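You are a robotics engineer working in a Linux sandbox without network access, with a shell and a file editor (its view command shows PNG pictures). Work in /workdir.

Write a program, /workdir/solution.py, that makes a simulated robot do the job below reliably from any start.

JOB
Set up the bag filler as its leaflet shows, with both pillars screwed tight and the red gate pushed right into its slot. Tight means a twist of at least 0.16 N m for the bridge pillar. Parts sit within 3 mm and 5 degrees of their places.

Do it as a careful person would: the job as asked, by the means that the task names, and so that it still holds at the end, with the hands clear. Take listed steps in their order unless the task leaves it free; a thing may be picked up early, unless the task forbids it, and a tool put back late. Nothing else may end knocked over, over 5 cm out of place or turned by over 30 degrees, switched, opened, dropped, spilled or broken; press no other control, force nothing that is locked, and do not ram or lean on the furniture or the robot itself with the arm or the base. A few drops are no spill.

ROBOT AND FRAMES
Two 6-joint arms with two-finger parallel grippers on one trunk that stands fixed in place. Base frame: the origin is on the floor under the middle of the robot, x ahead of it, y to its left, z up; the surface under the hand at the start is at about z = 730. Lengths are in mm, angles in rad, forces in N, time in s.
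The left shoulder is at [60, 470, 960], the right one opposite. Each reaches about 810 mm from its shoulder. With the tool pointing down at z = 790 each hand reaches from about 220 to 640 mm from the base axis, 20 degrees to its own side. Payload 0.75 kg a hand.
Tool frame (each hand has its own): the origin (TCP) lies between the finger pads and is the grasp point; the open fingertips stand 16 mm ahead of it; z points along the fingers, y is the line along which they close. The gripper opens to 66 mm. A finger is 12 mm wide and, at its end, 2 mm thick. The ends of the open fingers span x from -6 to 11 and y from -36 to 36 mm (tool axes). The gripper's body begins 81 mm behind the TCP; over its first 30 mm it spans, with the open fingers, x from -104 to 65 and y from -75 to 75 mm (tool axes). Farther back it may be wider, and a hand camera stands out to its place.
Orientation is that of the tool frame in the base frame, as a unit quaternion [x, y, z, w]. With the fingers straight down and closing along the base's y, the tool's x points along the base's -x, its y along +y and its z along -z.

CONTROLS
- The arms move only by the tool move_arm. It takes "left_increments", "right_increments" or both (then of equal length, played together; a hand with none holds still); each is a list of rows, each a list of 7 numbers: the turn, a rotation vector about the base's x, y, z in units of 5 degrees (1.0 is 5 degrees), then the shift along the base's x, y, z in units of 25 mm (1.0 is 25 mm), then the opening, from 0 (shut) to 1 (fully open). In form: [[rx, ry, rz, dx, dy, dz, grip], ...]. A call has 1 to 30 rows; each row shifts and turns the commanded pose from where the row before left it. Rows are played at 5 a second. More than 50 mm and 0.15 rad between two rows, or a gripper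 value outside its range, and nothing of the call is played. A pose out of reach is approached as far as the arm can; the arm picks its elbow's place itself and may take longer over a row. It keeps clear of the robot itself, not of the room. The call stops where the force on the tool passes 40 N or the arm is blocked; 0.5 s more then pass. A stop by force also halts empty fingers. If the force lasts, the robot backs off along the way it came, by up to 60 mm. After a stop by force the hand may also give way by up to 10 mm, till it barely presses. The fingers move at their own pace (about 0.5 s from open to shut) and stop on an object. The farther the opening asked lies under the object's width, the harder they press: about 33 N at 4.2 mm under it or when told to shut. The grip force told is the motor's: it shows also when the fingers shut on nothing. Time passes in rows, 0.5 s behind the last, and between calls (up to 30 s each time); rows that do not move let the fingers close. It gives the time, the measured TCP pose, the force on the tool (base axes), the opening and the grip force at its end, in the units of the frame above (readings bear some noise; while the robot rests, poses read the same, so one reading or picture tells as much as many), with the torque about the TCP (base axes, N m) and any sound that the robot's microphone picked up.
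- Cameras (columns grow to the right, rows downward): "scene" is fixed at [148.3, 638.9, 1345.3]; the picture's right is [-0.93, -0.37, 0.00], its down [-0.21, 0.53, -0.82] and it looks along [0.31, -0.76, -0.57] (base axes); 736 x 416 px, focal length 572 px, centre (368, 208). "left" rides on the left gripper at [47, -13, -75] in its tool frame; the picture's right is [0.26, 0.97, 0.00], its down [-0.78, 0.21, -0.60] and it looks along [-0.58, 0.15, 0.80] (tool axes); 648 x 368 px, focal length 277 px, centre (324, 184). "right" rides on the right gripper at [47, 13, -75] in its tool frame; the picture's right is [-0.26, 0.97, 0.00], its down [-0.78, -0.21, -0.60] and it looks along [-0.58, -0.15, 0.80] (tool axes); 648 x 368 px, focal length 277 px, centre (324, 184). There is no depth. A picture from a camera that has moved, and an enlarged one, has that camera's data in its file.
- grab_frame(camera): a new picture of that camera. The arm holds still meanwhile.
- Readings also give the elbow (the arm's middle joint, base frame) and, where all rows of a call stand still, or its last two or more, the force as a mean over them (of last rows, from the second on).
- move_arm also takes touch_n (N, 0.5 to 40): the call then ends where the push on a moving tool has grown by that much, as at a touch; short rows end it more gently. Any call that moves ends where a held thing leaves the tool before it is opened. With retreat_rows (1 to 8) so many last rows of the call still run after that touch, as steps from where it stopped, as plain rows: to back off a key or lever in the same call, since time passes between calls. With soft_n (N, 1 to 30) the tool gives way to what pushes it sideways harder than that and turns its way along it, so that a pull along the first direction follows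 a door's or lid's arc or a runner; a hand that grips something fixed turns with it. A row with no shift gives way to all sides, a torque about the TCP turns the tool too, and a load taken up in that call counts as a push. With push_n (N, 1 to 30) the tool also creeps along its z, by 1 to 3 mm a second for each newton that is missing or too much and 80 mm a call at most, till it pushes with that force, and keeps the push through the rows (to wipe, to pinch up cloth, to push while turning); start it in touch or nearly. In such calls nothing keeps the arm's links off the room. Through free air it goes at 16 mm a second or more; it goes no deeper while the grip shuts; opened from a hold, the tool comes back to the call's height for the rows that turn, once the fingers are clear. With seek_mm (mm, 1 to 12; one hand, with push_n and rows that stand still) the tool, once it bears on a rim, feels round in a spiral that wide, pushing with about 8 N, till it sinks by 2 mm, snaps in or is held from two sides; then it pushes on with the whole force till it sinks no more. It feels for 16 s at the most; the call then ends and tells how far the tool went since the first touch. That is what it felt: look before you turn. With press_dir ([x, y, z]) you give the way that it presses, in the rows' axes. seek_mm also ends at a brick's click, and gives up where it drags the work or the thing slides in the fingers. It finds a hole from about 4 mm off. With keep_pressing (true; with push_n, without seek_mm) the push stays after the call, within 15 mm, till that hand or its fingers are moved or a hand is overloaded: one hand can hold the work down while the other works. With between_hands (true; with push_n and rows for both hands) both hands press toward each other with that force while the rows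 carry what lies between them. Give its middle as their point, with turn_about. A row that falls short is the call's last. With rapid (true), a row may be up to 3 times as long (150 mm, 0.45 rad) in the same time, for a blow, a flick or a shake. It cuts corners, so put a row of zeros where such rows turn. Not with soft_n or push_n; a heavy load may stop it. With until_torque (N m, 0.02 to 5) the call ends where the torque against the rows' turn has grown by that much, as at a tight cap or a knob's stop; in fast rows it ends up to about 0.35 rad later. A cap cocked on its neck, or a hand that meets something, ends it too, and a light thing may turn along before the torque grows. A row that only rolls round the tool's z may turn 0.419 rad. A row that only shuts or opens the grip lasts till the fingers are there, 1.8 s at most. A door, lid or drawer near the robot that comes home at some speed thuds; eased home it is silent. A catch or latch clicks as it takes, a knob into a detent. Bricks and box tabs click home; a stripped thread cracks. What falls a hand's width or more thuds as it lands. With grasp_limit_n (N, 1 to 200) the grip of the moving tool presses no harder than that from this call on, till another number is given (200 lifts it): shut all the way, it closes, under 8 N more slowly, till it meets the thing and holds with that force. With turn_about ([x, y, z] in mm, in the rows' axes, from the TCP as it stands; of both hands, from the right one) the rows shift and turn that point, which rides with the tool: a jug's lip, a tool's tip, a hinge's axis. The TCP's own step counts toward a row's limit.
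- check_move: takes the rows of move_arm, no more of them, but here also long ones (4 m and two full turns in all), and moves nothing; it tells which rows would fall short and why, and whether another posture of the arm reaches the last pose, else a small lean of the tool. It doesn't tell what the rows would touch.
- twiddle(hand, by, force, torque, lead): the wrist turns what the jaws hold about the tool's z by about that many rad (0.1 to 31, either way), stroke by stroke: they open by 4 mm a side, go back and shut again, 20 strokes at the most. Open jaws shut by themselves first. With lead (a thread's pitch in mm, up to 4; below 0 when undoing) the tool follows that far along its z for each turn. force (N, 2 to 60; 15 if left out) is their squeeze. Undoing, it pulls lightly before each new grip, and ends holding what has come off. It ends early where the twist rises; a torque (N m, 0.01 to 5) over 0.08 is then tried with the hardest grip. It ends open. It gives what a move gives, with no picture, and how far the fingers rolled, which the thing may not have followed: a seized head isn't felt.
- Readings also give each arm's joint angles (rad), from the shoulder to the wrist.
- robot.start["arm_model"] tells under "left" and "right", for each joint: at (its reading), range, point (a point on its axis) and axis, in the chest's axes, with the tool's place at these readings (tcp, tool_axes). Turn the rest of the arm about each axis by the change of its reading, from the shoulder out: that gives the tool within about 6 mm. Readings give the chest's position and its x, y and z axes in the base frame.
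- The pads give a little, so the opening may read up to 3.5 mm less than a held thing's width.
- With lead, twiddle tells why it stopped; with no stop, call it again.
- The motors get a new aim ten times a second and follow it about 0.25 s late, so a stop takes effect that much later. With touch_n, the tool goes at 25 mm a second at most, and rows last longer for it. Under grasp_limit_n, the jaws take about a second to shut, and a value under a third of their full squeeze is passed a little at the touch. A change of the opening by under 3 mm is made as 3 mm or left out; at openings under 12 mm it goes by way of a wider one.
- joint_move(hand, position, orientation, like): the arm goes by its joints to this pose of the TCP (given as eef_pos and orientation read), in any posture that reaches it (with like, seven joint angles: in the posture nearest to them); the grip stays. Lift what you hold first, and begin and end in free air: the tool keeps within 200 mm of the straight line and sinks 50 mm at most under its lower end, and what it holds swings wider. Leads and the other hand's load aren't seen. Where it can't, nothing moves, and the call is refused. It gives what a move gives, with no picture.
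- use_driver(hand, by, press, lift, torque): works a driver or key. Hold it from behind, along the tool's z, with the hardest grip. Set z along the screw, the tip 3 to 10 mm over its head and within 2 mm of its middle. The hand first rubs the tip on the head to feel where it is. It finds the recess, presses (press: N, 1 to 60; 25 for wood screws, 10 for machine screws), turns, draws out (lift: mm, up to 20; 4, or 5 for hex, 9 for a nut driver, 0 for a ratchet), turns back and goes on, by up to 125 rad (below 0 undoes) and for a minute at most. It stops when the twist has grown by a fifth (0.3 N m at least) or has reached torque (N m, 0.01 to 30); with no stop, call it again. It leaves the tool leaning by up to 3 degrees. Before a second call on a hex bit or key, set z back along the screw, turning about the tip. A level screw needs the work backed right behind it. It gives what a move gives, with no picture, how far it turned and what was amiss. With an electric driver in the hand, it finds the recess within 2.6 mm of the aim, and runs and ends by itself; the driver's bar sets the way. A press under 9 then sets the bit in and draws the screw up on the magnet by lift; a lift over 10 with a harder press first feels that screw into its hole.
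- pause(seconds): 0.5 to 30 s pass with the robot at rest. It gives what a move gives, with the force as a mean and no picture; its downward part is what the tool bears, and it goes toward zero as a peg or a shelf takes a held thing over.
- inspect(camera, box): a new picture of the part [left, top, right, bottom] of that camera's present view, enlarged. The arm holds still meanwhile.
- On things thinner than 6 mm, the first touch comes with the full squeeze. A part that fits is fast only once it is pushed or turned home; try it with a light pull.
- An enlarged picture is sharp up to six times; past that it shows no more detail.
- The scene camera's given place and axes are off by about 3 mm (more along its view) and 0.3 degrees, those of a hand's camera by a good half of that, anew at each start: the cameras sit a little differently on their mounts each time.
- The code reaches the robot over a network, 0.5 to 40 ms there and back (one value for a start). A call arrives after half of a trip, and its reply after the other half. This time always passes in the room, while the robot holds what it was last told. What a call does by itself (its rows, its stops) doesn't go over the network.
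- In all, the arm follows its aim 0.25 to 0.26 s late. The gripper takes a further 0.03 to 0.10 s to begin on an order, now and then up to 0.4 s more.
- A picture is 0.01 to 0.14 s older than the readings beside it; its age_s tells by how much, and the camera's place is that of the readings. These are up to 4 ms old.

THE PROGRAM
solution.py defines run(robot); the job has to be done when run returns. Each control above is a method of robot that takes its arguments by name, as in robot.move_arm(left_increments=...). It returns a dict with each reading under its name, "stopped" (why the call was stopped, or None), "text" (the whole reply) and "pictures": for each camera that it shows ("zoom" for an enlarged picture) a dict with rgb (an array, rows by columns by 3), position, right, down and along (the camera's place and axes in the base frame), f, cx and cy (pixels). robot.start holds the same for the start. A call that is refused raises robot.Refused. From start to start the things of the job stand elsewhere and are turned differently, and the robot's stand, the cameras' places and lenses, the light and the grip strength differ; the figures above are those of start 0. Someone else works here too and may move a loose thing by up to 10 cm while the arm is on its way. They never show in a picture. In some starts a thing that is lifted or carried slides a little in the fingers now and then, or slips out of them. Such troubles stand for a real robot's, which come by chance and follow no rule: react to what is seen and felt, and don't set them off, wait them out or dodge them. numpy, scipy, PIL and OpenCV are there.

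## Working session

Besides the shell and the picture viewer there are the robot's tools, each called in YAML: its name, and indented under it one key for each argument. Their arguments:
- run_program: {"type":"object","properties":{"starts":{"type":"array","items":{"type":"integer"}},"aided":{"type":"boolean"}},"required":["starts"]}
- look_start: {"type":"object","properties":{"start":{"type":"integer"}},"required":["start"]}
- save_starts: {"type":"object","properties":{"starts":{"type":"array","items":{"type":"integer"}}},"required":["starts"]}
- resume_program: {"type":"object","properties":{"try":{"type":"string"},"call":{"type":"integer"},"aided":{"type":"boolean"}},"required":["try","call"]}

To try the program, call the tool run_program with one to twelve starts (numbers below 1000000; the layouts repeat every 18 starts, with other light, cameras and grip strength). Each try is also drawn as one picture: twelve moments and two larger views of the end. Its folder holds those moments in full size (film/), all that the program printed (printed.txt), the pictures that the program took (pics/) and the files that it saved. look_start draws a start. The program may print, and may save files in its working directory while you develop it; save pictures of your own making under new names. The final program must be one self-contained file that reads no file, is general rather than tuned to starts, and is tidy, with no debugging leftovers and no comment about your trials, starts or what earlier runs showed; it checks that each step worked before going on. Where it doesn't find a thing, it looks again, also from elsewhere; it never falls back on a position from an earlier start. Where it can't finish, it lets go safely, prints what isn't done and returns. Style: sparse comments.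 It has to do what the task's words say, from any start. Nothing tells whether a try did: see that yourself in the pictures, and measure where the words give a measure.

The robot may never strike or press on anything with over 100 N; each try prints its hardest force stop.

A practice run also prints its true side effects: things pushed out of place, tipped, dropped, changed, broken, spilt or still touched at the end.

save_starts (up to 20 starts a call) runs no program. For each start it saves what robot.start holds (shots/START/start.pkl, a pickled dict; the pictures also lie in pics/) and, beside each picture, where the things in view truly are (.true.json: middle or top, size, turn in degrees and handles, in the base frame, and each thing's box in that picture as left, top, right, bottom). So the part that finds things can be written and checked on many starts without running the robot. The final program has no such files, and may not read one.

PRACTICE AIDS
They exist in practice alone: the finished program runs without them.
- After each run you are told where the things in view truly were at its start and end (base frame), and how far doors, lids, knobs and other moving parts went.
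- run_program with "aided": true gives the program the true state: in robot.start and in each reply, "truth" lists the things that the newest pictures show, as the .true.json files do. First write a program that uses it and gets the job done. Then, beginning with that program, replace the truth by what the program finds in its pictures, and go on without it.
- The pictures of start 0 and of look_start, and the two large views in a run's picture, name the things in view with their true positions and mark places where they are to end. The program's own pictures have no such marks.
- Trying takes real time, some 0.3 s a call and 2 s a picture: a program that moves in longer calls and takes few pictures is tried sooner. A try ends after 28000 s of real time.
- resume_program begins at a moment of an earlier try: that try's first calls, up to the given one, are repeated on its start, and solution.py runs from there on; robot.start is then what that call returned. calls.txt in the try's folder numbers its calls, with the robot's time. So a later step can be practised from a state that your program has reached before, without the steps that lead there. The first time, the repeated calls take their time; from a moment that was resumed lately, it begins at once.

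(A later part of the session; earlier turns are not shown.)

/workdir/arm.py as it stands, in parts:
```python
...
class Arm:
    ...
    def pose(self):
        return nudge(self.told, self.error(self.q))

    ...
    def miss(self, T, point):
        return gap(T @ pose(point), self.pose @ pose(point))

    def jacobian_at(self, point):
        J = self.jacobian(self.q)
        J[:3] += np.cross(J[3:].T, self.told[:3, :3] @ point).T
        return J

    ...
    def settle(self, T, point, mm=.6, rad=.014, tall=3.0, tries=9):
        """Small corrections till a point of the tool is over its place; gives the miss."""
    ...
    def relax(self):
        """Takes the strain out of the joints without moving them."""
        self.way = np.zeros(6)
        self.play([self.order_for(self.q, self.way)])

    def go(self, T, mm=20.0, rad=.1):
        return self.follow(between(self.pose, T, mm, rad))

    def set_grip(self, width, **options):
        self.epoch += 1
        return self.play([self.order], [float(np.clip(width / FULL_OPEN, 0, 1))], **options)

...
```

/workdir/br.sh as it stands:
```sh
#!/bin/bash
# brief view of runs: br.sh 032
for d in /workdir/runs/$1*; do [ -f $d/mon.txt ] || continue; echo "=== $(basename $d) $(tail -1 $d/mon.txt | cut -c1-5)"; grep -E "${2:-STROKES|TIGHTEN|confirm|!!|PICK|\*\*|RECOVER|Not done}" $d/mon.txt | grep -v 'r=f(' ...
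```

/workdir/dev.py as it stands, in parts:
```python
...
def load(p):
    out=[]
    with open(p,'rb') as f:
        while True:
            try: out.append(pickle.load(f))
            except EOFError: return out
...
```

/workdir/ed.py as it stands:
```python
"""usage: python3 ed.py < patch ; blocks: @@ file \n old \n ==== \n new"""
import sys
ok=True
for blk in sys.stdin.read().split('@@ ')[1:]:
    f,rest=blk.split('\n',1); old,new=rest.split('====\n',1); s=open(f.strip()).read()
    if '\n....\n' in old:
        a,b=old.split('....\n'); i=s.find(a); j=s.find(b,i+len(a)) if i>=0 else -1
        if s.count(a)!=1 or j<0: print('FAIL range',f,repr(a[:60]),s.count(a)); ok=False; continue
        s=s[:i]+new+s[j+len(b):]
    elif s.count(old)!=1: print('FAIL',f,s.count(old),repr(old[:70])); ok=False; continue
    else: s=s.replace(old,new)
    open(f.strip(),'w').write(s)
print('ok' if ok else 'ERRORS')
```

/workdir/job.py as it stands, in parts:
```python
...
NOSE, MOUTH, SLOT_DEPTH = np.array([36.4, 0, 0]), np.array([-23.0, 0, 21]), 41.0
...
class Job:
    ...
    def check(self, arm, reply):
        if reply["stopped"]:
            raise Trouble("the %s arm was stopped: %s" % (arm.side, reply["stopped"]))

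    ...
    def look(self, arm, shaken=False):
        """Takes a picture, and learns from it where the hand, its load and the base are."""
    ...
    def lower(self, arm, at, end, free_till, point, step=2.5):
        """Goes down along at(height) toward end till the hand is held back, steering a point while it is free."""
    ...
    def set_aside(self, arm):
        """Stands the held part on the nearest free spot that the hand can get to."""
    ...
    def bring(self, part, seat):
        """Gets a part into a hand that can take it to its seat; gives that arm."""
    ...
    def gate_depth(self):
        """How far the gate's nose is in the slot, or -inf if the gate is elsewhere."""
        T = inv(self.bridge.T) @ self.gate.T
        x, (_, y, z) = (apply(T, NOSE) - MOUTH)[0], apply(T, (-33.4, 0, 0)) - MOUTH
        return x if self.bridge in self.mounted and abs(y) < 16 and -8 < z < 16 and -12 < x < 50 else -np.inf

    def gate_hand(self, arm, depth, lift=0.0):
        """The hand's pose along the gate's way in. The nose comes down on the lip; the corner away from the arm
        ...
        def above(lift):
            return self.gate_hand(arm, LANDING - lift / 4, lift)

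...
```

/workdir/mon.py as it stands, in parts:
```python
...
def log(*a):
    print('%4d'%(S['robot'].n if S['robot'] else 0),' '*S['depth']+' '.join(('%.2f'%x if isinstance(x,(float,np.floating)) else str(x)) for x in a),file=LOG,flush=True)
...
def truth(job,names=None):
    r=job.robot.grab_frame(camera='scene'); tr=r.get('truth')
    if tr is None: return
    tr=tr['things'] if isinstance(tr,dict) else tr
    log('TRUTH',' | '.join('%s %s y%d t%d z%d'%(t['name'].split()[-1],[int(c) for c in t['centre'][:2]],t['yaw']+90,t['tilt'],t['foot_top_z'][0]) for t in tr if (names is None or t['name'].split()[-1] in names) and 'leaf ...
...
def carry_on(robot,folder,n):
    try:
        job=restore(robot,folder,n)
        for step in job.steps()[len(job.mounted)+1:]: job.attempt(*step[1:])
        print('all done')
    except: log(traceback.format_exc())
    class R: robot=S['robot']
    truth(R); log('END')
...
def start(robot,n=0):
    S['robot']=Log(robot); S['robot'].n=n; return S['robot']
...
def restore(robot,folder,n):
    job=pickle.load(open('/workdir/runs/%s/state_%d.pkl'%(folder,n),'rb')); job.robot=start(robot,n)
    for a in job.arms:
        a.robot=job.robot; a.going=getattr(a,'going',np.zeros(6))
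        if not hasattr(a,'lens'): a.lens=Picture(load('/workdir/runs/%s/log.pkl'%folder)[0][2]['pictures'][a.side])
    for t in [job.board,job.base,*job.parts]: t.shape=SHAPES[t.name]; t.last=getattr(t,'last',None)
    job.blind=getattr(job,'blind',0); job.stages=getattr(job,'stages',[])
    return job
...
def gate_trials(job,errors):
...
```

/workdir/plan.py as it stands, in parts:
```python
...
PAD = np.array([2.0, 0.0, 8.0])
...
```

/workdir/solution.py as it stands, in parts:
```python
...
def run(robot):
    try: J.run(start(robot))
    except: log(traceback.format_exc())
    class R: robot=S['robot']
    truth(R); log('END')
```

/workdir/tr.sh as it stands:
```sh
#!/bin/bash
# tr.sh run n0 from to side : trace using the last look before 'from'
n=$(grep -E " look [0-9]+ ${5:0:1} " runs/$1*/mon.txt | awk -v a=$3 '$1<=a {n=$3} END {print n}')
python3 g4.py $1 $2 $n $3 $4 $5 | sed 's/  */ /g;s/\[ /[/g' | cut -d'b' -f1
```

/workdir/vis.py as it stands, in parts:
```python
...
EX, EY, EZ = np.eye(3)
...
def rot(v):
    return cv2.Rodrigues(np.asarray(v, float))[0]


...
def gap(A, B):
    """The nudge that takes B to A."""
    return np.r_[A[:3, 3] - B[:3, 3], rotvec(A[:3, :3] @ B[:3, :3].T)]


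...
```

```bash
cd /workdir && python3 ed.py <<'EOF'
@@ arm.py
FULL_OPEN, EMPTY, REACH = 66.0, .9, 592.0
====
FULL_OPEN, EMPTY, REACH = 66.0, .25, 592.0
@@ arm.py
        axes, free = np.kron(np.eye(2), frame[:3, :3].T)[[0, 1, 2, 3, 5]], [0, 1, 3, 4, 5]
....
        dq[2] -= bend
====
        axes, free = np.kron(np.eye(2), frame[:3, :3].T)[[0, 1, 2, 3, 5]], [0, 1, 3, 4, 5]
        J, ahead = self.jacobian_at(point), gap(B @ pose(point), A @ pose(point))
        dq = np.clip(np.linalg.solve(J, ahead), -.04, 0)
        dq[free] = np.linalg.solve(axes @ J[:, free], axes @ (ahead - J[:, 2] * dq[2]) + axes @ self.miss(A, point) * steer)
@@ arm.py
    def lead(self, A, B, frame, point, steer, may_rise=False):
====
    def lead(self, A, B, frame, point, steer):
@@ arm.py
        dq[1] = dq[1] if may_rise and miss[2] > 1.5 else max(dq[1], 0)
====
        dq[1] = max(dq[1], 0)
@@ job.py
LANDING, DIP, ENTRY = -6.5, .15, (1, 1.6, 2.2, 2.9, 3.5, 4, 5.2, 6.5, 8, 9.5, 11, 13)
====
LANDING, DIP, ENTRY = -6.5, .15, (1, 1.6, 2.2, 2.9, 3.5, 4, 5.2, 6.5, 8, 9.5, 11, 13, 15)
@@ job.py
        side = np.interp(depth, (ENTRY[0], 3.5, 6, 13), (4.3, -3, -3, -.5)) * arm.sign
....
        gate = self.bridge.T @ pose(MOUTH + [depth, side, lift], rot(EZ * yaw) @ rot(EY * dip) @ rot(EX * yaw / 7)) @ pose(-NOSE)
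====
        side = np.interp(depth, (1, 3.5, 6, 13), (4.3, -3, -3, 0)) * arm.sign
        yaw = np.interp(depth, (4, 6, 9, 13, 18, 25), (.135, .11, .07, .04, .018, 0)) * arm.sign
        roll = np.interp(depth, (1, 3.5, 13), (.012, -.007, 0)) * arm.sign
        dip = np.interp(depth, (LANDING, -4.5, 3.5, 9, 13, 25), (DIP, .12, .09, .055, .035, 0))
        gate = self.bridge.T @ pose(MOUTH + [depth, side, lift], rot(EZ * yaw) @ rot(EY * dip) @ rot(EX * roll)) @ pose(-NOSE)
@@ job.py
        self.check(arm, arm.go(above(13), 5))
        self.look(arm)
====
        self.check(arm, arm.go(above(13), 5))
        arm.set_grip(0, grasp_limit_n=9)
        self.look(arm)
@@ job.py
        arm.relax()
        self.look(arm, shaken=True)
        if self.gate_depth() < 4:
====
        self.look(arm, shaken=True)
        if self.gate_depth() < 6:
@@ job.py
        """Pushes the gate in till it stops. Where it binds, the hand eases off and lines up again, a little higher or lower."""
....
    def slide_gate(self):
====
        """Pushes the gate in till it stops. Where it binds, the hand eases off and lines up again, a little higher or lower."""
        def at(depth):
            return self.gate_hand(arm, depth, rise)

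        def reached():
            return -arm.miss(at(SLOT_DEPTH), PAD)[:3] @ self.bridge.T[:3, 0] + SLOT_DEPTH

        for rise in (0, -1, .7, -2):
            if rise:
                arm.settle(at(reached() - 1), PAD, 1, 1, 1.5, 2)
            lag = 0.0
            for _ in range(25):
                depth = reached()
                if lag > 4.5 or depth > SLOT_DEPTH + 1.5:
                    break
                self.check(arm, arm.lead(at(depth), at(depth + 2.5), self.bridge.T, PAD, (0, .5, .6, .5, .3)))
                lag = max(.8 * lag + 2.5 - (reached() - depth), 0)
            arm.relax()
            self.look(arm, shaken=True)
            if reached() > SLOT_DEPTH - 1.7:
                break

    def slide_gate(self):
@@ job.py
        if arm.held and arm.width > EMPTY:
            arm.held.T = arm.pose @ arm.hold
            for _ in range(2):
====
        if arm.held and arm.width > EMPTY:
            arm.held.T = arm.pose @ arm.hold
            for _ in range(2):
EOF
grep -n "slipped" *.py | grep -v "^[a-z][0-9]"
```

```text
ok
arm.py:126:    def slipped(self):
job.py:59:            if arm.slipped:
job.py:60:                raise Trouble("the %s slipped" % arm.held.name)
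job.py:118:            if arm.slipped or arm.held is not self.gate or self.gate_depth() < 18:
job.py:180:                doubt = 20 * (slid < 20) if arm.slipped else 15 * (slid > 0) + 3 * (wide > 1)
job.py:183:            if score > 0 or not arm.slipped:
```

```bash
cd /workdir && cat > gt.sh <<'EOF'
#!/bin/bash
# gt.sh "<errors tuple>" folder:n ... ; driver picks the state by the robot's clock
E=$1; shift
python3 - "$E" "$@" <<'PY'
import sys,os,pickle
sys.path.insert(0,'/workdir')
from dev import load
c=pickle.load(open('/workdir/tmp/clock.pkl','rb')) if os.path.exists('/workdir/tmp/clock.pkl') else {}
T={}
for a in sys.argv[2:]:
    f,n=a.split(':'); n=int(n)
    if a not in c: c[a]=load('/workdir/runs/%s/log.pkl'%f)[n][2]['t']
    T[c[a]]=(f,n)
pickle.dump(c,open('/workdir/tmp/clock.pkl','wb'))
body="    job=restore(robot,*pick)\n    try: gate_trials(job,%s)\n    except: log(traceback.format_exc())\n    truth(job); log('END')\n"%sys.argv[1] if sys.argv[1]!='on' else "    carry_on(robot,*pick)\n"
open('/workdir/solution.py','w').write("import sys; sys.path.insert(0,'/workdir')\nfrom mon import *\nT=%r\ndef run(robot):\n    pick=T[min(T,key=lambda t:abs(t-robot.start['t']))]\n%s"%(T,body))
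print(T)
PY
EOF
chmod +x gt.sh; grep STATE runs/044_start4/mon.txt runs/044_start1/mon.txt | tr -s ' ' | tr '\n' ';'; ./gt.sh "((0,0,0,0),(1.5,0,0,0),(-1.5,0,0,0),(0,0,0,1.5),(0,0,0,-1.5),(0,0,1.2,0),(0,0,-1.2,0))" 046_start14:559 044_start4:523 044_start1:579; cat solution.py
```

```text
runs/044_start4/mon.txt: 19 STATE 19;runs/044_start4/mon.txt: 208 STATE 208;runs/044_start4/mon.txt: 425 STATE 425;runs/044_start4/mon.txt: 460 STATE 460;runs/044_start4/mon.txt: 523 STATE 523;runs/044_start4/mon.txt: 775 STATE 775;runs/044_start4/mon.txt: 815 STATE 815;runs/044_start4/mon.txt: 870 STATE 870;runs/044_start4/mon.txt: 872 STATE 872;runs/044_start1/mon.txt: 19 STATE 19;runs/044_start1/mon.txt: 238 STATE 238;runs/044_start1/mon.txt: 496 STATE 496;runs/044_start1/mon.txt: 534 STATE 534;runs/044_start1/mon.txt: 579 STATE 579;runs/044_start1/mon.txt: 858 STATE 858;runs/044_start1/mon.txt: 897 STATE 897;runs/044_start1/mon.txt: 933 STATE 933;runs/044_start1/mon.txt: 935 STATE 935;import sys; sys.path.insert(0,'/workdir')
from mon import *
def run(robot):
    try: J.run(start(robot))
    except: log(traceback.format_exc())
    class R: robot=S['robot']
    truth(R); log('END')Traceback (most recent call last):
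  File "<stdin>", line 8, in <module>
KeyError: 't'
```

```bash
cd /workdir && python3 -c "
from dev import load
L=load('runs/046_start14/log.pkl'); print(L[559][0], L[559][2].keys(), L[559][2]['text'][:300], L[559][2]['pictures']['scene']['position'])"
```

```text
grab_frame dict_keys(['stopped', 'text', 'taken', 'truth', 'pictures']) taken [  24.7 1283.9 1795.2]
```

```bash
cd /workdir && sed -i "s/c\[a\]=load('\/workdir\/runs\/%s\/log.pkl'%f)\[n\]\[2\]\['t'\]/c[a]=float(sum(load('\/workdir\/runs\/%s\/log.pkl'%f)[0][2]['pictures']['scene']['position']))/; s/abs(t-robot.start\['t'\])/abs(t-sum(robot.start['pictures']['scene']['position']))/" gt.sh && ./gt.sh "((0,0,0,0),(1.5,0,0,0),(-1.5,0,0,0),(0,0,0,1.5),(0,0,0,-1.5),(0,0,1.2,0),(0,0,-1.2,0))" 046_start14:559 044_start4:523 044_start1:579; cat solution.py
```

```text
{3103.8: ('046_start14', 559), 2542.3: ('044_start4', 523), 1351.1: ('044_start1', 579)}
import sys; sys.path.insert(0,'/workdir')
from mon import *
T={3103.8: ('046_start14', 559), 2542.3: ('044_start4', 523), 1351.1: ('044_start1', 579)}
def run(robot):
    pick=T[min(T,key=lambda t:abs(t-sum(robot.start['pictures']['scene']['position'])))]
    job=restore(robot,*pick)
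    try: gate_trials(job,((0,0,0,0),(1.5,0,0,0),(-1.5,0,0,0),(0,0,0,1.5),(0,0,0,-1.5),(0,0,1.2,0),(0,0,-1.2,0)))
    except: log(traceback.format_exc())
    truth(job); log('END')
```

resume_program:
  try: "046_start14"
  call: 559
  aided: true

```text
start 14: the program ran to its end; ended at 894 s after 180 calls; force stops 0; side effects: none; picture: runs/047_start14/film.png
truly, at the start (base frame, mm): catch cup middle [484.0, 145.0, 758.0], turned -78.0 degrees; hopper bridge middle [324.0, -16.0, 758.0], turned 99.0 degrees; slide gate middle [406.0, 228.0, 763.0], turned -90.0 degrees; button hopper middle [540.0, -190.0, 782.0], turned -90.0 degrees; hopper cover middle [423.0, -192.0, 754.0], turned 70.0 degrees; bridge pillar middle [550.0, 215.0, 788.0], turned -90.0 degrees; bridge pillar middle [550.0, 155.0, 788.0], turned -90.0 degrees; filler board middle [450.0, 0.0, 744.0], turned -90.0 degrees; filler base middle [510.0, 0.0, 753.0], turned -90.0 degrees
truly, at the end (base frame, mm): catch cup middle [510.0, 0.0, 774.0], turned -87.0 degrees; hopper bridge middle [505.0, 0.0, 840.0], turned -91.0 degrees; slide gate middle [491.0, 0.0, 854.0], turned -91.0 degrees; button hopper middle [541.0, -190.0, 782.0], turned -90.0 degrees; hopper cover middle [424.0, -192.0, 754.0], turned 70.0 degrees; bridge pillar middle [511.0, 69.0, 805.0], turned -100.0 degrees; bridge pillar middle [508.0, -67.0, 805.0], turned -170.0 degrees; filler base middle [509.0, 1.0, 753.0], turned -91.0 degrees; filler board middle [451.0, 0.0, 744.0], turned -90.0 degrees; bag filler leaflet middle [784.0, 11.0, 863.0], turned -101.0 degrees
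```

```bash
cd /workdir && ./br.sh 047 "RESULT|!!|PUSHED|PICK|confirm|Trace" 170; grep -E "NOSE|look" runs/047_start14/mon.txt | sed 's/  */ /g;s/\[ /[/g' | cut -c1-210 | sed -n 6,30p
```

```text
=== 047_start14  739 
 563 PICK gate 1 left t36 w24 az0>0 to [492. 8. 836.] cost 7.4
 633 PUSHED 15 depth 40.52
 633 RESULT 0 0 0 0 depth 40.52 true [40.9 0. 0. 0. 0. ]
 700 !! settle Trouble a pose is out of the left arm's reach
 700 RESULT 1.50 0 0 0 a pose is out of the left arm's reach
 704 PICK gate 1 left t30 w24 az0>0 to [496. 7. 842.] cost 2.8
 733 PUSHED 17 depth 39.58
 737 confirm gate [-0.4 -1.66 0.26 0.01 -0.04 0.3 ] gate 0.74/58 gate 0.74/61 gate 0.76/62
 577 look 5 l [373.3 235.8 808.5] surp [-0.15 -0.24 -0.14 -0.03 0.01 -0.02] base [-0.03 0.02 -0.02] cam 0.87/572 SIDE1 gate 0.90/125 gate 0.89/124 gate 0.90/125 gate 0.78/109 gate 0.16/44 cam 0.87/140 base 0.80
 582 NOSE [-21.5 3.5 29. -0. 8.9 7.7] true [-20.8 4.8 28.4 9. 8. ]
 582 look 6 l [402.9 2.4 903.4] surp [-0.21 0.08 0.05 -0.12 0.03 0.2 ] base [-0.05 0.02 -0. ] cam 0.89/688 SIDE1 gate 0.91/143 gate 0.90/142 gate 0.91/143 gate 0.92/145 gate 0.13/33 cam 0.88/367 base 0.78/209 h
 586 NOSE [-7. 3.3 13.1 -0.3 8.5 7.5] true [-5.5 4.9 13. 8. 8. ]
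 586 look 7 l [416.9 2.5 887.2] surp [-0.23 -0. -0.02 -0.04 0.05 0.05] base [0.02 0.02 0.03] cam 0.87/691 SIDE1 gate 0.89/139 gate 0.88/138 gate 0.89/139 gate 0.90/140 gate 0.18/44 cam 0.86/381 base 0.79/231 ho
 618 NOSE [13.3 -0.6 0.2 1. -0.6 1.3] true [13.7 0.3 -0.6 1. 2. ]
 618 look 8 l [435.6 5.4 863.2] surp [-0.16 0.01 0.04 0.05 0.01 -0.05] base [-0.21 -0.02 0.02] cam 0.82/720 SIDE1 gate 0.19/15 gate 0.88/86 gate 0.87/85 gate 0.13/21 gate 0.10/28 cam 0.99/115 base 0.76/202 hold
 633 NOSE [40.5 -0.7 -0.6 0.1 0.8 0.1] true [40.9 0. 0. 0. 0. ]
 633 look 9 l [463.4 7. 864.2] surp [-0.18 0.02 -0.04 -0.01 0.03 0.03] base [0.08 -0.18 -0. ] cam 0.98/129 base 0.75/232 hold [0.88 0.3 -2.46 -0.1 -16.79 -0.11]
 651 NOSE [-15.1 0.6 30. 0.8 0.5 0.7] true [-14.3 0.6 29.4 1. 1. ]
 651 look 10 l [407.7 7.3 894.6] surp [-0.05 -0.01 -0.05 0.02 0.03 -0.03] base [0.03 0.03 0.01] cam 0.87/663 SIDE1 gate 0.92/163 gate 0.92/163 gate 0.91/162 gate 0.90/161 gate 0.22/51 cam 0.88/271 base 0.78/137
 655 NOSE [-20.1 4.9 29.5 0. 8.3 7.6] true [-19.5 5.9 29. 8. 8. ]
 655 look 11 l [407.1 4.1 902.8] surp [-0.08 -0.01 0.08 -0.03 0.01 -0. ] base [-0.08 -0.01 -0. ] cam 0.88/682 SIDE1 gate 0.92/155 gate 0.92/155 gate 0.92/155 gate 0.92/154 gate 0.15/36 cam 0.91/246 base 0.85/11
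 659 NOSE [-10.2 5. 12.1 -0.1 8.4 7.8] true [-9.5 5.9 12. 8. 8. ]
 659 look 12 l [416.9 4. 885.8] surp [-0.08 -0.03 0.08 -0.02 0. -0.03] base [-0.05 0. -0.01] cam 0.87/699 SIDE1 gate 0.92/150 gate 0.92/150 gate 0.92/150 gate 0.92/150 gate 0.22/45 cam 0.90/242 base 0.86/131 ho
 684 NOSE [11.2 0.7 -0.5 0.4 -0.5 0.9] true [11.7 1. -1.6 1. 0. ]
 684 look 13 l [436.2 7.7 861.9] surp [-0.36 0.1 -0.03 0.07 0.03 0.02] base [0.18 -0.34 -0.09] cam 0.77/625 SIDE1 gate 0.48/39 gate 0.86/75 gate 0.86/75 gate 0.23/26 gate 0.15/44 cam 0.93/67 base 0.80/150 hold 
 699 NOSE [37.5 -2.1 2.8 -0.3 -2.2 -0.7] true [35.4 -0.3 -1.3 2. -2. ]
 699 look 14 l [462.3 5.9 863.4] surp [-0.98 0.69 -0.26 0.13 0.15 0.21] base [0.32 -1.14 0.07] cam 1.00/89 base 0.61/151 hold [1.85 -0.3 -2.82 -0.06 -31.32 -0.12]
 707 look 15 l [394.6 5.4 967.5] surp [0.59 -1.05 0.85 -0.13 0. 0.22] base [-0.32 0.34 -0.15] cam 0.89/477 base 0.85/315
 710 look 16 l [446.3 11. 916.1] surp [0.62 -0.45 0.6 -0.07 0.08 0.29] base [-0.22 0.18 -0.21] cam 0.92/457 base 0.91/311
 714 look 17 l [449.1 7.3 867.9] surp [0.19 -0.12 0.09 0.03 0.03 0.02] base [-0.09 0.06 -0.07] cam 0.86/486 base 0.83/347
 724 NOSE [39. -1.2 2.3 0.3 -2. 0.3] true [40.2 -1.3 -1.9 3. 0. ]
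 724 look 18 l [455.3 7. 864.9] surp [-0.13 -0.05 -0.27 0.05 0.06 -0.06] base [-0.85 0.45 -0.52] cam 1.00/147 base 0.77/274 hold [0. 0. 0. 0. 0. 0.]
 733 NOSE [39.6 -2.5 -1.1 -0.1 1.6 -0.3] true [41.7 -1.3 -0.6 1. 0. ]
```

```bash
cd /workdir && python3 ed.py <<'EOF'
@@ mon.py
        if np.arctan2(inv(arm.hold)[0,2],-inv(arm.hold)[2,2])<.12:
            job.set_aside(arm); arm=job.bring(job.gate,seat)
====
        job.set_aside(arm); arm=job.bring(job.gate,seat)
EOF
./gt.sh "((1.5,0,0,0),(-1.5,0,0,0),(0,0,0,1.5),(0,0,0,-1.5),(0,0,1.2,0),(0,0,-1.2,0))" 046_start14:559 044_start4:523 044_start1:579
```

```text
ok
{3103.8: ('046_start14', 559), 2542.3: ('044_start4', 523), 1351.1: ('044_start1', 579)}
```

resume_program:
  try: "046_start14"
  call: 559
  aided: true

```text
start 14: the program ran to its end; ended at 1549 s after 835 calls; force stops 0; side effects: none; picture: runs/048_start14/film.png
truly, at the start (base frame, mm): catch cup middle [484.0, 145.0, 758.0], turned -78.0 degrees; hopper bridge middle [324.0, -16.0, 758.0], turned 99.0 degrees; slide gate middle [406.0, 228.0, 763.0], turned -90.0 degrees; button hopper middle [540.0, -190.0, 782.0], turned -90.0 degrees; hopper cover middle [423.0, -192.0, 754.0], turned 70.0 degrees; bridge pillar middle [550.0, 215.0, 788.0], turned -90.0 degrees; bridge pillar middle [550.0, 155.0, 788.0], turned -90.0 degrees; filler board middle [450.0, 0.0, 744.0], turned -90.0 degrees; filler base middle [510.0, 0.0, 753.0], turned -90.0 degrees
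truly, at the end (base frame, mm): catch cup middle [512.0, 0.0, 774.0], turned -85.0 degrees; hopper bridge middle [507.0, 1.0, 840.0], turned -90.0 degrees; slide gate middle [457.0, -1.0, 775.0], turned -90.0 degrees; button hopper middle [542.0, -190.0, 782.0], turned -90.0 degrees; hopper cover middle [425.0, -192.0, 754.0], turned 70.0 degrees; bridge pillar middle [511.0, 69.0, 805.0], turned -99.0 degrees; bridge pillar middle [512.0, -67.0, 805.0], turned -168.0 degrees; filler board middle [452.0, 0.0, 744.0], turned -90.0 degrees; filler base middle [511.0, 1.0, 753.0], turned -90.0 degrees
```

resume_program:
  try: "044_start4"
  call: 523
  aided: true

```text
start 4: the program ran to its end; ended at 1227 s after 718 calls; force stops 0; side effects: none; picture: runs/049_start4/film.png
truly, at the start (base frame, mm): catch cup middle [420.0, 153.0, 758.0], turned -90.0 degrees; hopper bridge middle [370.0, 0.0, 760.0], turned -90.0 degrees; slide gate middle [406.0, 228.0, 763.0], turned -90.0 degrees; button hopper middle [540.0, -190.0, 782.0], turned -90.0 degrees; hopper cover middle [379.0, -180.0, 754.0], turned 103.0 degrees; bridge pillar middle [550.0, 215.0, 788.0], turned -90.0 degrees; bridge pillar middle [550.0, 155.0, 788.0], turned -90.0 degrees; filler board middle [450.0, 0.0, 744.0], turned -90.0 degrees; filler base middle [510.0, 0.0, 753.0], turned -90.0 degrees
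truly, at the end (base frame, mm): catch cup middle [512.0, 0.0, 774.0], turned -120.0 degrees; hopper bridge middle [507.0, 0.0, 840.0], turned -90.0 degrees; slide gate middle [493.0, -1.0, 854.0], turned -90.0 degrees; button hopper middle [542.0, -190.0, 782.0], turned -90.0 degrees; hopper cover middle [381.0, -180.0, 754.0], turned 103.0 degrees; bridge pillar middle [512.0, 68.0, 805.0], turned -114.0 degrees; bridge pillar middle [512.0, -68.0, 805.0], turned -158.0 degrees; filler base middle [512.0, 0.0, 753.0], turned -90.0 degrees; filler board middle [452.0, 0.0, 744.0], turned -90.0 degrees; bag filler leaflet middle [769.0, 24.0, 863.0], turned -102.0 degrees
```

resume_program:
  try: "044_start1"
  call: 579
  aided: true

```text
start 1: the program ran to its end; ended at 1336 s after 770 calls; force stops 0; side effects: none; picture: runs/050_start1/film.png
truly, at the start (base frame, mm): catch cup middle [401.0, 70.0, 758.0], turned -46.0 degrees; hopper bridge middle [362.0, -74.0, 759.0], turned -4.0 degrees; slide gate middle [406.0, 178.0, 763.0], turned -90.0 degrees; button hopper middle [540.0, -240.0, 782.0], turned -90.0 degrees; hopper cover middle [358.0, -227.0, 754.0], turned 60.0 degrees; bridge pillar middle [550.0, 165.0, 788.0], turned -90.0 degrees; bridge pillar middle [550.0, 105.0, 788.0], turned -90.0 degrees; filler board middle [450.0, -50.0, 744.0], turned -90.0 degrees; filler base middle [510.0, -50.0, 753.0], turned -90.0 degrees
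truly, at the end (base frame, mm): catch cup middle [512.0, -50.0, 774.0], turned -91.0 degrees; hopper bridge middle [506.0, -50.0, 840.0], turned -91.0 degrees; slide gate middle [492.0, -50.0, 854.0], turned -91.0 degrees; button hopper middle [541.0, -240.0, 782.0], turned -90.0 degrees; hopper cover middle [359.0, -227.0, 754.0], turned 60.0 degrees; bridge pillar middle [510.0, -119.0, 805.0], turned -137.0 degrees; bridge pillar middle [512.0, 17.0, 805.0], turned -117.0 degrees; filler base middle [511.0, -51.0, 753.0], turned -91.0 degrees; filler board middle [452.0, -50.0, 744.0], turned -90.0 degrees; bag filler leaflet middle [770.0, -55.0, 863.0], turned -87.0 degrees
```

```bash
cd /workdir && for r in 048 049 050; do ./br.sh $r "RESULT|!!|PICK|confirm|Trace" 120; done
```

```text
=== 048_start14 1394 
 563 PICK gate 1 left t36 w24 az0>0 to [492. 8. 836.] cost 7.4
 644 RESULT 1.50 0 0 0 depth 41.06 true [40.9 0. 0. 0. 0. ]
 686 PICK gate 1 left t30 w24 az1>0 to [492. 8. 836.] cost 6.8
 764 RESULT -1.50 0 0 0 depth 40.11 true [40.5 0. -1.3 2. 0. ]
 805 PICK gate 1 left t30 w24 az0>0 to [491. 8. 836.] cost 6.3
 876 RESULT 0 0 0 1.50 depth 40.37 true [40.7 -0.4 -0.6 1. 1. ]
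 916 PICK gate 1 left t36 w24 az0>0 to [491. 8. 836.] cost 6.8
 972 !! enter_slot Trouble the gate does not go into its slot
 972 RESULT 0 0 0 -1.50 the gate does not go into its slot
 998 PICK gate 1 left t30 w24 az-1>0 to [497. 9. 836.] cost 6.6
1067 RESULT 0 0 1.20 0 depth 40.21 true [41.9 0.6 0. 0. 1. ]
1106 PICK gate 1 left t30 w24 az0>0 to [491. 8. 836.] cost 6.3
1153 !! enter_slot Trouble the gate does not go into its slot
1153 RESULT 0 0 -1.20 0 the gate does not go into its slot
1180 PICK gate 1 left t30 w24 az0>0 to [492. 8. 836.] cost 6.4
1230 !! enter_slot Trouble the gate does not go into its slot
1258 PICK gate 1 left t30 w24 az0>0 to [492. 8. 836.] cost 6.4
1330 !! confirm Trouble the gate is not seen at its place
1393 !! survey Trouble not found: gate
1393 !! attempt Trouble not found: gate
1393 Traceback (most recent call last):
=== 049_start4 1241 
 527 PICK gate 1 left t36 w24 az0>0 to [493. 2. 836.] cost 7.4
 601 RESULT 1.50 0 0 0 depth 41.10 true [41.7 -1. -0.6 1. 0. ]
 642 PICK gate 1 left t36 w24 az0>0 to [493. 2. 836.] cost 7.6
 710 RESULT -1.50 0 0 0 depth 41.01 true [41.7 -1. 1.4 1. 0. ]
 749 PICK gate 1 left t36 w24 az0>0 to [493. 2. 836.] cost 7.0
 815 RESULT 0 0 0 1.50 depth 38.96 true [39. -1. -2.5 4. 0. ]
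 853 PICK gate 1 left t36 w24 az0>0 to [493. 2. 836.] cost 7.2
 918 RESULT 0 0 0 -1.50 depth 41.12 true [40.9 -1. 0. 0. 0. ]
 957 PICK gate 1 left t36 w24 az0>0 to [493. 2. 836.] cost 7.0
1023 RESULT 0 0 1.20 0 depth 41.29 true [40.9 -1. 0. 0. 0. ]
1062 PICK gate 1 left t36 w24 az0>0 to [493. 2. 836.] cost 7.1
1131 RESULT 0 0 -1.20 0 depth 41.13 true [40.7 -1. 0.4 1. 0. ]
1170 PICK gate 1 left t36 w24 az0>0 to [493. 2. 836.] cost 7.1
1239 confirm gate [-0.55 -0.34 0.47 0.03 -0.12 -0.1 ] gate 0.73/57 gate 0.70/56 gate 0.73/60
=== 050_start1 1349 
 583 PICK gate 2 left t0 w24 az0>0 to [382. 39. 739.] cost 0.9
 624 PICK gate 1 right t24 w24 az0>-1 to [497. -49. 836.] cost 3.7
 698 RESULT 1.50 0 0 0 depth 40.06 true [40.4 0.7 -1.3 2. 0. ]
 737 PICK gate 1 right t24 w24 az0>-1 to [497. -49. 836.] cost 4.0
 813 RESULT -1.50 0 0 0 depth 39.89 true [40.7 0.7 -0.6 1. 0. ]
 851 PICK gate 1 right t24 w24 az-1>-1 to [497. -49. 836.] cost 4.0
 925 RESULT 0 0 0 1.50 depth 37.26 true [40.9 0.7 0. 0. 0. ]
 963 PICK gate 1 right t24 w24 az1>0 to [497. -49. 836.] cost 4.0
1034 RESULT 0 0 0 -1.50 depth 37.14 true [39. 0. -2.5 4. -1. ]
1073 PICK gate 1 right t24 w24 az0>0 to [497. -49. 836.] cost 4.1
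1134 RESULT 0 0 1.20 0 depth 39.45 true [41.7 0.7 0.4 1. 0. ]
1172 PICK gate 1 right t18 w24 az0>0 to [497. -49. 836.] cost 4.0
1237 RESULT 0 0 -1.20 0 depth 39.94 true [41.9 1.7 0. 0. 0. ]
1276 PICK gate 1 right t18 w24 az0>0 to [497. -49. 836.] cost 4.1
1347 confirm gate [-0.89 0.47 0.38 0.07 -0.29 -0.1 ] gate 0.91/69 gate 0.68/53 gate 0.87/66
```

```bash
cd /workdir && awk '$1>=1180 && $1<=1335' runs/048_start14/mon.txt | sed 's/  */ /g;s/\[ /[/g' | grep -v "TRUTH" | sed -E 's/(gate [0-9.]+\/[0-9]+ ){3}//; s/surp \[[^]]*\]//' | cut -c1-220 | grep -vE "watch|others|settle 0|grip 42"
```

```text
1180 look 78 l [359.3 96.3 801.2]  base [0.03 0.07 -0.01] cam 0.91/284 base 0.92/104
1180 PICK gate 1 left t30 w24 az0>0 to [492. 8. 836.] cost 6.4
1183 look 79 l [306. 95.5 859. ]  base [0.02 0.07 0.01] cam 0.93/316 base 0.93/86
1186 look 80 l [362.6 95.8 807.1]  base [0.02 -0.03 -0.02] cam 0.95/291 base 1.00/86
1188 look 81 l [361.9 94.5 762.6]  base [0.04 0.12 -0.02] cam 0.90/193 base 0.81/52
1189 grip 0 22.80 33.50 shift [0.92 -1.19 -0.34 0.09 -0.22 -0.34]
1192 NOSE [-63.1 84.2 -88.8 0.1 16.4 -1.1] true [-61.9 83.9 -88.7 16. -2. ]
1192 look 82 l [362.2 93.8 799. ]  base [0.01 -0.02 0.01] cam 0.82/755 SIDE1 gate 0.99/144 gate 0.99/144 cam 0.95/235 base 0.99/67 hold [0.7 0. 2.99 0.03 16.53 -0.02]
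1196 NOSE [-21.3 4.9 25.4 0.5 8.9 7.6] true [-19.4 4.2 26. 8. 7. ]
1196 look 83 l [398.9 3. 904.5]  base [0.13 -0.04 0.02] cam 0.88/695 SIDE1 gate 0.96/154 gate 0.15/42 cam 0.90/460 base 0.82/261 hold [0.46 0.04 3.63 0.05 16.54 -0.03]
1198 grip 0 23.20 11.50 shift [0.25 -0.17 -1.44 0.12 -0.07 -0.03]
1200 NOSE [-9.7 2.3 13.3 -0.2 8.3 7.6] true [-8.4 2.2 14. 8. 7. ]
1200 look 84 l [410. 0.7 891.8]  base [-0. 0.02 0.01] cam 0.86/690 SIDE1 gate 0.33/61 gate 0.07/19 cam 0.90/460 base 0.82/265 hold [0.36 0.04 3.87 0.08 16.25 -0.02]
1201 settle 1 [-0.79 -0.11 -0.18 -0.31 0.36 0.06]
1209 lower 8 to 1.20 reached -0.64 off [0.55 -1.44 -0.32 -0.26 -0.42 -0.16] F [0.7 -4. 3.3]
1230 NOSE [8.1 -1.4 1.4 2.2 -10. 1.1] true [5.2 0.2 -11.2 10. 2. ]
1230 look 85 l [424.4 4.6 857.8]  base [-0.27 -0.1 -0.03] cam 0.56/552 SIDE1 gate 0.08/21 gate 0.11/31 cam 0.98/131 base 0.57/158 hold [-0.15 0.12 3.19 0.07 -13.62 -0.04]
1230 !! enter_slot Trouble the gate does not go into its slot
1230 RECOVER False
1235 NOSE [9.6 0.7 28.3 3. -9.4 0.9] true [4.6 0.6 2.6 12. 1. ]
1235 look 86 l [426.3 6.7 885.4]  base [0.29 0.4 0.22] cam 0.60/429 SIDE1 gate 0.15/20 gate 0.11/16 cam 0.99/163 base 0.72/174 hold [-0.15 0.12 3.19 0.07 -13.62 -0.04]
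1235 SURVEY
1235 PUT
1241 NOSE [-72.4 86.9 -97.9 -0.4 26.2 -0.1] true [-71.1 87. -98. 26. 0. ]
1241 look 87 l [361.8 95. 799.9]  base [-0.01 -0.13 -0.01] cam 0.81/733 SIDE1 gate 0.17/45 gate 0.17/45 cam 0.93/183 base 0.94/34 hold [0.28 0.14 2.64 0.08 12.72 -0.14]
1245 lower 3 to 8 reached 5.75 off [-1.08 1.61 0.14 0.28 0.21 0.2 ] F [-1. 2. 4.4]
1247 NOSE [-58.8 88.7 -98. 0.1 0.3 -0. ] true [-57.3 89. -97.6 1. 0. ]
1247 look 88 l [356.2 96.2 769.9]  base [-0.02 -0.04 -0.01] cam 0.80/634 SIDE1 gate 0.98/144 gate 0.21/46 cam 0.93/175 base 0.78/43 hold [-0.06 0.23 3.31 0.17 12.75 -0.22]
1252 lower 5 to -6 reached 0.08 off [1.14 -1.61 -0.39 -0.56 -0.57 -0.56] F [-4. 7.2 14.3]
1254 NOSE [-57.8 84.5 -102.8 -0.5 -0.1 -0.7] true [-56.1 86. -103. 0. 0. ]
1254 look 89 l [357.6 93.1 763.8]  base [0.01 -0.16 -0.01] cam 0.83/656 SIDE1 gate 0.38/66 gate 0.10/22 cam 0.93/177 base 0.85/47 hold [-0.14 0.25 2.32 0.16 13.17 -0.23]
1254 RELEASE
1258 look 90 l [357.9 92.6 802.4]  base [-0.01 0.05 -0.04] cam 0.92/303 base 0.90/105
1258 PICK gate 1 left t30 w24 az0>0 to [492. 8. 836.] cost 6.4
1261 look 91 l [306.4 92. 859.4]  base [-0.01 -0.01 -0.01] cam 0.93/317 base 0.96/92
1264 look 92 l [361.2 95.3 809.5]  base [0.05 -0.03 -0.02] cam 0.94/286 base 1.00/86
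1265 settle 1 [-0.41 -0.64 -1.01 0.26 0.25 -0.07]
1267 look 93 l [362.2 92.2 761.9]  base [0.02 0.01 -0.02] cam 0.90/181 base 0.81/52
1270 settle 3 [-0.28 0.68 1.27 -0.41 -0.37 -0.1 ]
1271 grip 0 22.80 32.30 shift [0.29 -0.34 -0.18 -0.16 0.02 0.05]
1274 NOSE [-58.3 85.5 -70.3 0.7 0.6 -0.3] true [-56.3 86. -70.6 1. 0. ]
1274 look 94 l [361.9 93.3 794.4]  base [0. -0.06 0. ] cam 0.81/722 SIDE1 gate 0.93/150 gate 0.10/26 cam 0.93/199 base 1.00/38 hold [0.14 0.16 -1.12 0.01 0.31 -0.08]
1279 NOSE [-21.1 4.6 27.7 0.3 8.9 7.9] true [-33.4 3.9 -0.7 32. 9. ]
1279 look 95 l [403.9 2.9 902.4]  base [-0.09 0.05 -0.02] cam 0.89/694 SIDE1 gate 0.21/48 gate 0.22/51 cam 0.84/303 base 0.72/149 hold [0.14 0.16 -1.12 0.01 0.31 -0.08]
1281 grip 0 23.20 11.80 shift [0.23 -0.18 -1.27 -0.09 -0.01 -0.01]
1283 NOSE [-8.7 1.7 14.7 -0.4 8.6 7.4] true [-20.8 0.5 -14.3 31. 8. ]
1283 look 96 l [415.9 0.9 889.1]  base [-0.1 0.02 0.01] cam 0.87/699 SIDE1 gate 0.32/52 gate 0.23/43 cam 0.85/309 base 0.75/174 hold [0.14 0.16 -1.12 0.01 0.31 -0.08]
1285 settle 2 [-0.22 -0.22 -0.88 -0.13 -0.26 0.05]
1292 lower 7 to 1.20 reached 0.38 off [-0.42 -0.6 0.5 0.33 0.48 0.1 ] F [-1.4 0.2 2.2]
1311 NOSE [7.8 0.7 -16.6 0.5 14.4 2.2] true [-7.8 1.2 -43.8 37. 3. ]
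1311 look 97 l [435.1 5.9 864.4]  base [-0.46 -0.1 -0.09] cam 0.85/745 SIDE1 gate 0.24/45 gate 0.12/30 cam 1.00/96 base 0.76/197 hold [0.14 0.16 -1.12 0.01 0.31 -0.08]
1326 NOSE [39.2 1.1 -15. 0.1 15.2 0.3] true [23.7 2.4 -42.2 38. 1. ]
1326 look 98 l [467.1 8.8 866.9]  base [0.2 -0.04 0. ] cam 0.99/123 base 0.76/232 hold [0.14 0.16 -1.12 0.01 0.31 -0.08]
1326 PUSHED 15 depth 39.22
1326 RELEASE
1330 look 99 l [464.3 12.8 907.7]  base [0.04 -0.11 0.13] cam 0.82/410 base 0.71/243
1330 !! confirm Trouble the gate is not seen at its place
1330 RECOVER False
1333 SURVEY
```

```bash
cd /workdir && ./tr.sh 048 559 1200 1230 left; echo; ./tr.sh 048 559 1280 1326 left
```

```text
1201 true [-8.4 4.2 14. ] t 8 y 7 | pad [-5.4 -4.8 22.9] rpy [0.4 8.3 7.6] d [-0.1 1.9 -0.1] 
1202 true [-8.4 4.2 11. ] t 8 y 7 | pad [-5.3 -4.5 21. ] rpy [0.5 8.4 7.6] d [0.3 -0.8 -2. ] 
1203 true [-7.4 3.2 11. ] t 8 y 7 | pad [-4.8 -5.5 20. ] rpy [0.3 8.4 7.6] d [0.4 -0.2 -2. ] 
1204 true [-7.4 3.2 7. ] t 8 y 7 | pad [-5. -5.4 16.6] rpy [0.2 8.4 7.8] d [0.3 0.2 -2. ] 
1205 true [-6.5 4.9 7. ] t 8 y 8 | pad [-4.3 -5. 16.4] rpy [0. 8.5 7.9] d [0.6 0.2 -2. ] 
1206 true [-6.5 4.9 5. ] t 8 y 8 | pad [-3.4 -4.5 14.4] rpy [0.2 8.5 8.1] d [0.5 0. -2. ] 
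1207 true [-5.5 4.9 3. ] t 8 y 8 | pad [-2.7 -5. 12.8] rpy [-0. 8.6 8. ] d [0.3 -0.2 -2. ] 
1208 true [-4.4 2.2 3. ] t 8 y 7 | pad [-2.3 -6.4 12. ] rpy [-0.2 8.4 7.8] d [0.3 0.1 -2. ] 
1209 true [-4.4 2.2 -0. ] t 8 y 7 | pad [-2.1 -6. 9.1] rpy [-0.2 8.3 7.5] d [0.1 0.7 -2. ] 
1210 true [-5.1 3.3 0.6] t 7 y 7 | pad [-2.6 -5.3 8.3] rpy [-0. 8.4 7.4] d [1. 0.6 -1.1] 
1211 true [-5.1 3.3 -0.4] t 7 y 7 | pad [-2.7 -5.5 7.3] rpy [0.1 8.5 7.5] d [1.2 0.3 -0.7] 
1212 true [-3.8 3.3 0.2] t 6 y 7 | pad [-2.5 -5.2 7. ] rpy [0.4 8.7 7.1] d [1.2 0.4 -0.1] 
1213 true [-3.8 2.7 0.2] t 6 y 6 | pad [-1.8 -5. 7.3] rpy [0.5 8.6 7.1] d [1.3 0.3 0.2] 
1214 true [0.2 3.3 0.2] t 6 y 7 | pad [2. -4.9 7.4] rpy [0.2 9.2 7.2] d [1.7 -0.9 0.2] 
1215 true [0.2 3.3 0.2] t 6 y 7 | pad [2.1 -4.9 7.4] rpy [0.1 9.4 7.3] d [1.6 0.3 -0.4] 
1216 true [2.4 3.4 0.8] t 5 y 7 | pad [3.3 -5.1 6.5] rpy [-0. 9.2 7.3] d [1.6 0.3 -0.4] 
1217 true [2.4 2.4 -0.2] t 5 y 7 | pad [3.6 -5.9 5.7] rpy [-0.2 9.5 7.4] d [0.5 -1.6 0.1] 
1218 true [2.6 2. 0.5] t 4 y 8 | pad [4.3 -7. 5.5] rpy [-0.4 9.7 7.4] d [0.5 -1.6 0.5] 
1219 true [3.6 1. 0.5] t 4 y 8 | pad [5.4 -8.5 5.1] rpy [-0.9 9.6 7.7] d [0.6 -1.9 0.5] 
1220 true [5.6 1. 0.5] t 4 y 8 | pad [6.6 -8.7 5.3] rpy [-0.9 9.6 7.7] d [-0.7 -2.6 1.1] 
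1221 true [5.6 0. 0.5] t 4 y 8 | pad [6.9 -8.8 5.6] rpy [-1.1 9.6 7.8] d [0.4 0. 0.4] 
1222 true [6.9 1. 0.1] t 3 y 8 | pad [7.8 -8.4 4.5] rpy [-1. 10.9 7.2] d [0.4 1.3 -3.5] 
1223 true [7.2 0.4 -0.3] t 2 y 7 | pad [8.2 -7.4 2. ] rpy [-0.1 12.1 5.6] d [1. 1.6 -3.1] 
1224 true [8.2 0.6 -0.1] t -3 y 7 | pad [7.7 -7.6 -2.7] rpy [-0.6 14.5 4.5] d [1.1 2.7 -4.5] 
1225 true [8.6 1. 0.3] t -5 y 6 | pad [7.5 -6. -4.9] rpy [0.3 15.9 3.7] d [0.8 2.7 -2.7] 
1226 true [9. 0.7 0.6] t -7 y 4 | pad [7.5 -4. -7.4] rpy [0.4 17.3 3.2] d [0.8 2.4 -2.2] 
1227 true [9.3 0. 0.9] t -9 y 3 | pad [7.5 -2.4 -9.6] rpy [0.9 18.6 2.2] d [1.2 3.1 -2.5] 
1228 true [9.4 0.3 1.6] t -10 y 2 | pad [7.7 -2. -10.2] rpy [1. 19.2 1.5] d [1.2 2. -1.2] 

1280 true [-20.8 1.5 -13.3] t 31 y 8 | pad [-5.2 -5.6 26.2] rpy [-0.3 8.5 7.5] d [12.2 -0.4 -14.4] 
1281 true [-20.8 0.5 -14.3] t 31 y 8 | pad [-5. -5.9 25.1] rpy [-0.4 8.5 7.5] d [0. 0. 0.] 
1284 true [-21.3 1.5 -14.7] t 32 y 8 | pad [-5.2 -5.3 24.7] rpy [-0.2 8.7 7.4] d [-0.7 1.8 -0. ] 
1285 true [-22.3 3.5 -14.7] t 32 y 8 | pad [-5.8 -3.6 24.4] rpy [0.3 8.8 7.7] d [-0.5 1.1 0. ] 
1286 true [-22.3 4.5 -17.7] t 32 y 8 | pad [-5.8 -3.1 22.1] rpy [0.5 8.8 7.7] d [0.8 -1.2 -1.8] 
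1287 true [-21.4 3.9 -18.7] t 32 y 9 | pad [-5.3 -3.4 20.7] rpy [0.6 8.9 7.9] d [0.6 -0.4 -2. ] 
1288 true [-18.8 1.5 -18.3] t 31 y 8 | pad [-3.2 -5.1 20.7] rpy [0. 8.7 7.7] d [0.6 -0.3 -2. ] 
1289 true [-18.8 1.5 -20.3] t 31 y 8 | pad [-3.4 -5.2 19. ] rpy [-0.1 8.7 7.6] d [-1.2 0.1 -2.3] 
1290 true [-21.4 3.9 -23.7] t 32 y 9 | pad [-4.6 -3.5 15.9] rpy [0.3 9. 7.8] d [-0.1 0.7 -2.5] 
1291 true [-20.4 4.9 -25.7] t 32 y 9 | pad [-4.4 -2.8 13.5] rpy [0.4 9. 8. ] d [1.2 0.2 -2. ] 
1292 true [-19.4 3.9 -28.7] t 32 y 9 | pad [-3.5 -3.9 11.1] rpy [0.4 9. 7.8] d [0.9 -0.4 -2. ] 
1293 true [-19.4 3.9 -31.7] t 32 y 9 | pad [-2.9 -3. 7.5] rpy [0.4 9.3 8. ] d [0.3 -0.2 -2.5] 
1294 true [-16.4 3.9 -31.7] t 32 y 9 | pad [0.4 -3. 7.9] rpy [-0.2 9.4 7.9] d [2.2 -1.8 2.5] 
1295 true [-16.4 3.9 -31.7] t 32 y 9 | pad [0.4 -3.1 8.4] rpy [-0.1 9.4 7.9] d [1.5 0.7 -1.3] 
1296 true [-14.4 4.9 -32.7] t 32 y 9 | pad [2.6 -1.9 7. ] rpy [0.1 9.5 8.1] d [2.3 0.5 -0.8] 
1297 true [-11.4 4.9 -32.7] t 32 y 9 | pad [5. -2.3 7. ] rpy [0.3 9. 8. ] d [1.5 -0.5 -0.2] 
1298 true [-11.4 1.9 -33.7] t 32 y 9 | pad [5.4 -4.8 6. ] rpy [-0.1 9.1 7.9] d [-0.3 -2.1 -0.6] 
1299 true [-11.4 -0.1 -33.7] t 32 y 9 | pad [5.7 -6.6 6.1] rpy [-0.4 9.2 8. ] d [0.5 -1.6 0.3] 
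1300 true [-10.4 -2.1 -32.7] t 32 y 9 | pad [6.7 -8.1 6.5] rpy [-0.7 9.1 8.1] d [0.6 -1.9 0.1] 
1301 true [-10.4 -4.1 -33.7] t 32 y 9 | pad [6.9 -9.9 6.4] rpy [-1. 9.1 8. ] d [0. -1.9 -0.4] 
1302 true [-10.4 -4.1 -33.7] t 32 y 9 | pad [7.1 -10.1 6.4] rpy [-1. 9.1 8. ] d [-0. 1. -0.5] 
1303 true [-9.8 -3.6 -35.2] t 33 y 8 | pad [8.1 -9.2 5.6] rpy [-0.9 9.8 7.1] d [1.6 1. -0.8] 
1304 true [-10.3 -3.1 -36.6] t 34 y 7 | pad [8.7 -7. 4.5] rpy [-0.4 10.8 6. ] d [1.1 1.3 -0.9] 
1305 true [-8.8 -2.6 -39. ] t 35 y 6 | pad [11.2 -5.9 3.5] rpy [-0.7 11.5 5.1] d [1.3 2.1 -1.4] 
1306 true [-8.3 -1. -41.4] t 36 y 5 | pad [11.8 -3.1 2.5] rpy [-0.3 12.4 4.1] d [1.2 2. -0.9] 
1307 true [-7.3 -1.4 -41.4] t 36 y 4 | pad [13.1 -2.3 1.7] rpy [-0.5 12.8 3.7] d [1.3 1.5 -0.5] 
1308 true [-7.8 0.2 -43.8] t 37 y 3 | pad [13.5 0.3 0.8] rpy [-0. 13.9 2.7] d [1.8 2. -0.6] 
1309 true [-7.8 1.2 -43.8] t 37 y 3 | pad [14. 1.1 0.7] rpy [0.2 14. 2.3] d [1.8 0.7 0.1] 
1312 true [-2.8 1.8 -43.8] t 37 y 2 | pad [18.3 2.6 0.5] rpy [-0.1 14. 1.8] d [2.3 0.7 0.1] 
1313 true [-2.3 0.8 -44.2] t 38 y 2 | pad [19.9 1.9 0.8] rpy [-0.3 14.2 1. ] d [2.7 -0.1 0.3] 
1314 true [-1.3 2.4 -44.2] t 38 y 1 | pad [21.4 4.5 0.8] rpy [-0. 14.4 0.9] d [2.2 1.4 0.1] 
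1315 true [0.7 1.4 -44.2] t 38 y 1 | pad [23.4 3.9 1. ] rpy [-0.1 14.2 0.4] d [2.6 -0.5 0.1] 
1316 true [3.7 2. -44.2] t 38 y 0 | pad [25.9 4.9 0.9] rpy [-0. 14.2 -0. ] d [2.4 0.3 -0.2] 
1317 true [5.7 1. -44.2] t 38 y 0 | pad [28.5 4.3 0.7] rpy [-0.2 14.2 -0.2] d [2.2 0.2 -0. ] 
1318 true [7.7 1. -44.2] t 38 y 0 | pad [30.8 4.2 1.2] rpy [-0.1 14.3 -0.2] d [2.5 0.1 0.1] 
1319 true [10.7 1. -44.2] t 38 y 0 | pad [33.5 4.5 1.1] rpy [-0.1 14.3 -0.2] d [2.5 0.2 -0.2] 
1320 true [13.7 1.4 -44.2] t 38 y 1 | pad [36.8 5.3 0.7] rpy [-0.6 14.4 0.2] d [2.5 0.2 -0.1] 
1321 true [15.7 2.4 -45.2] t 38 y 1 | pad [38.5 5.8 -0. ] rpy [-0.2 14.2 0.2] d [3. 0.3 0.3] 
1322 true [18.7 1.4 -44.2] t 38 y 1 | pad [41. 5. 0.6] rpy [-0.2 14.2 0.3] d [2.4 -0.3 0.6] 
1323 true [20.7 1.4 -44.2] t 38 y 1 | pad [43.4 5.3 1.1] rpy [-0.2 14.1 0.3] d [1.9 -0.2 0. ] 
1324 true [23.7 2.4 -44.2] t 38 y 1 | pad [46.6 5.9 1. ] rpy [-0.1 14.3 0.3] d [2.5 0.1 -0.1] 
1325 true [23.7 2.4 -42.2] t 38 y 1 | pad [46.6 6.2 3.6] rpy [-0.1 14.4 0.4] d [-0.3 0. 6.5] 
```

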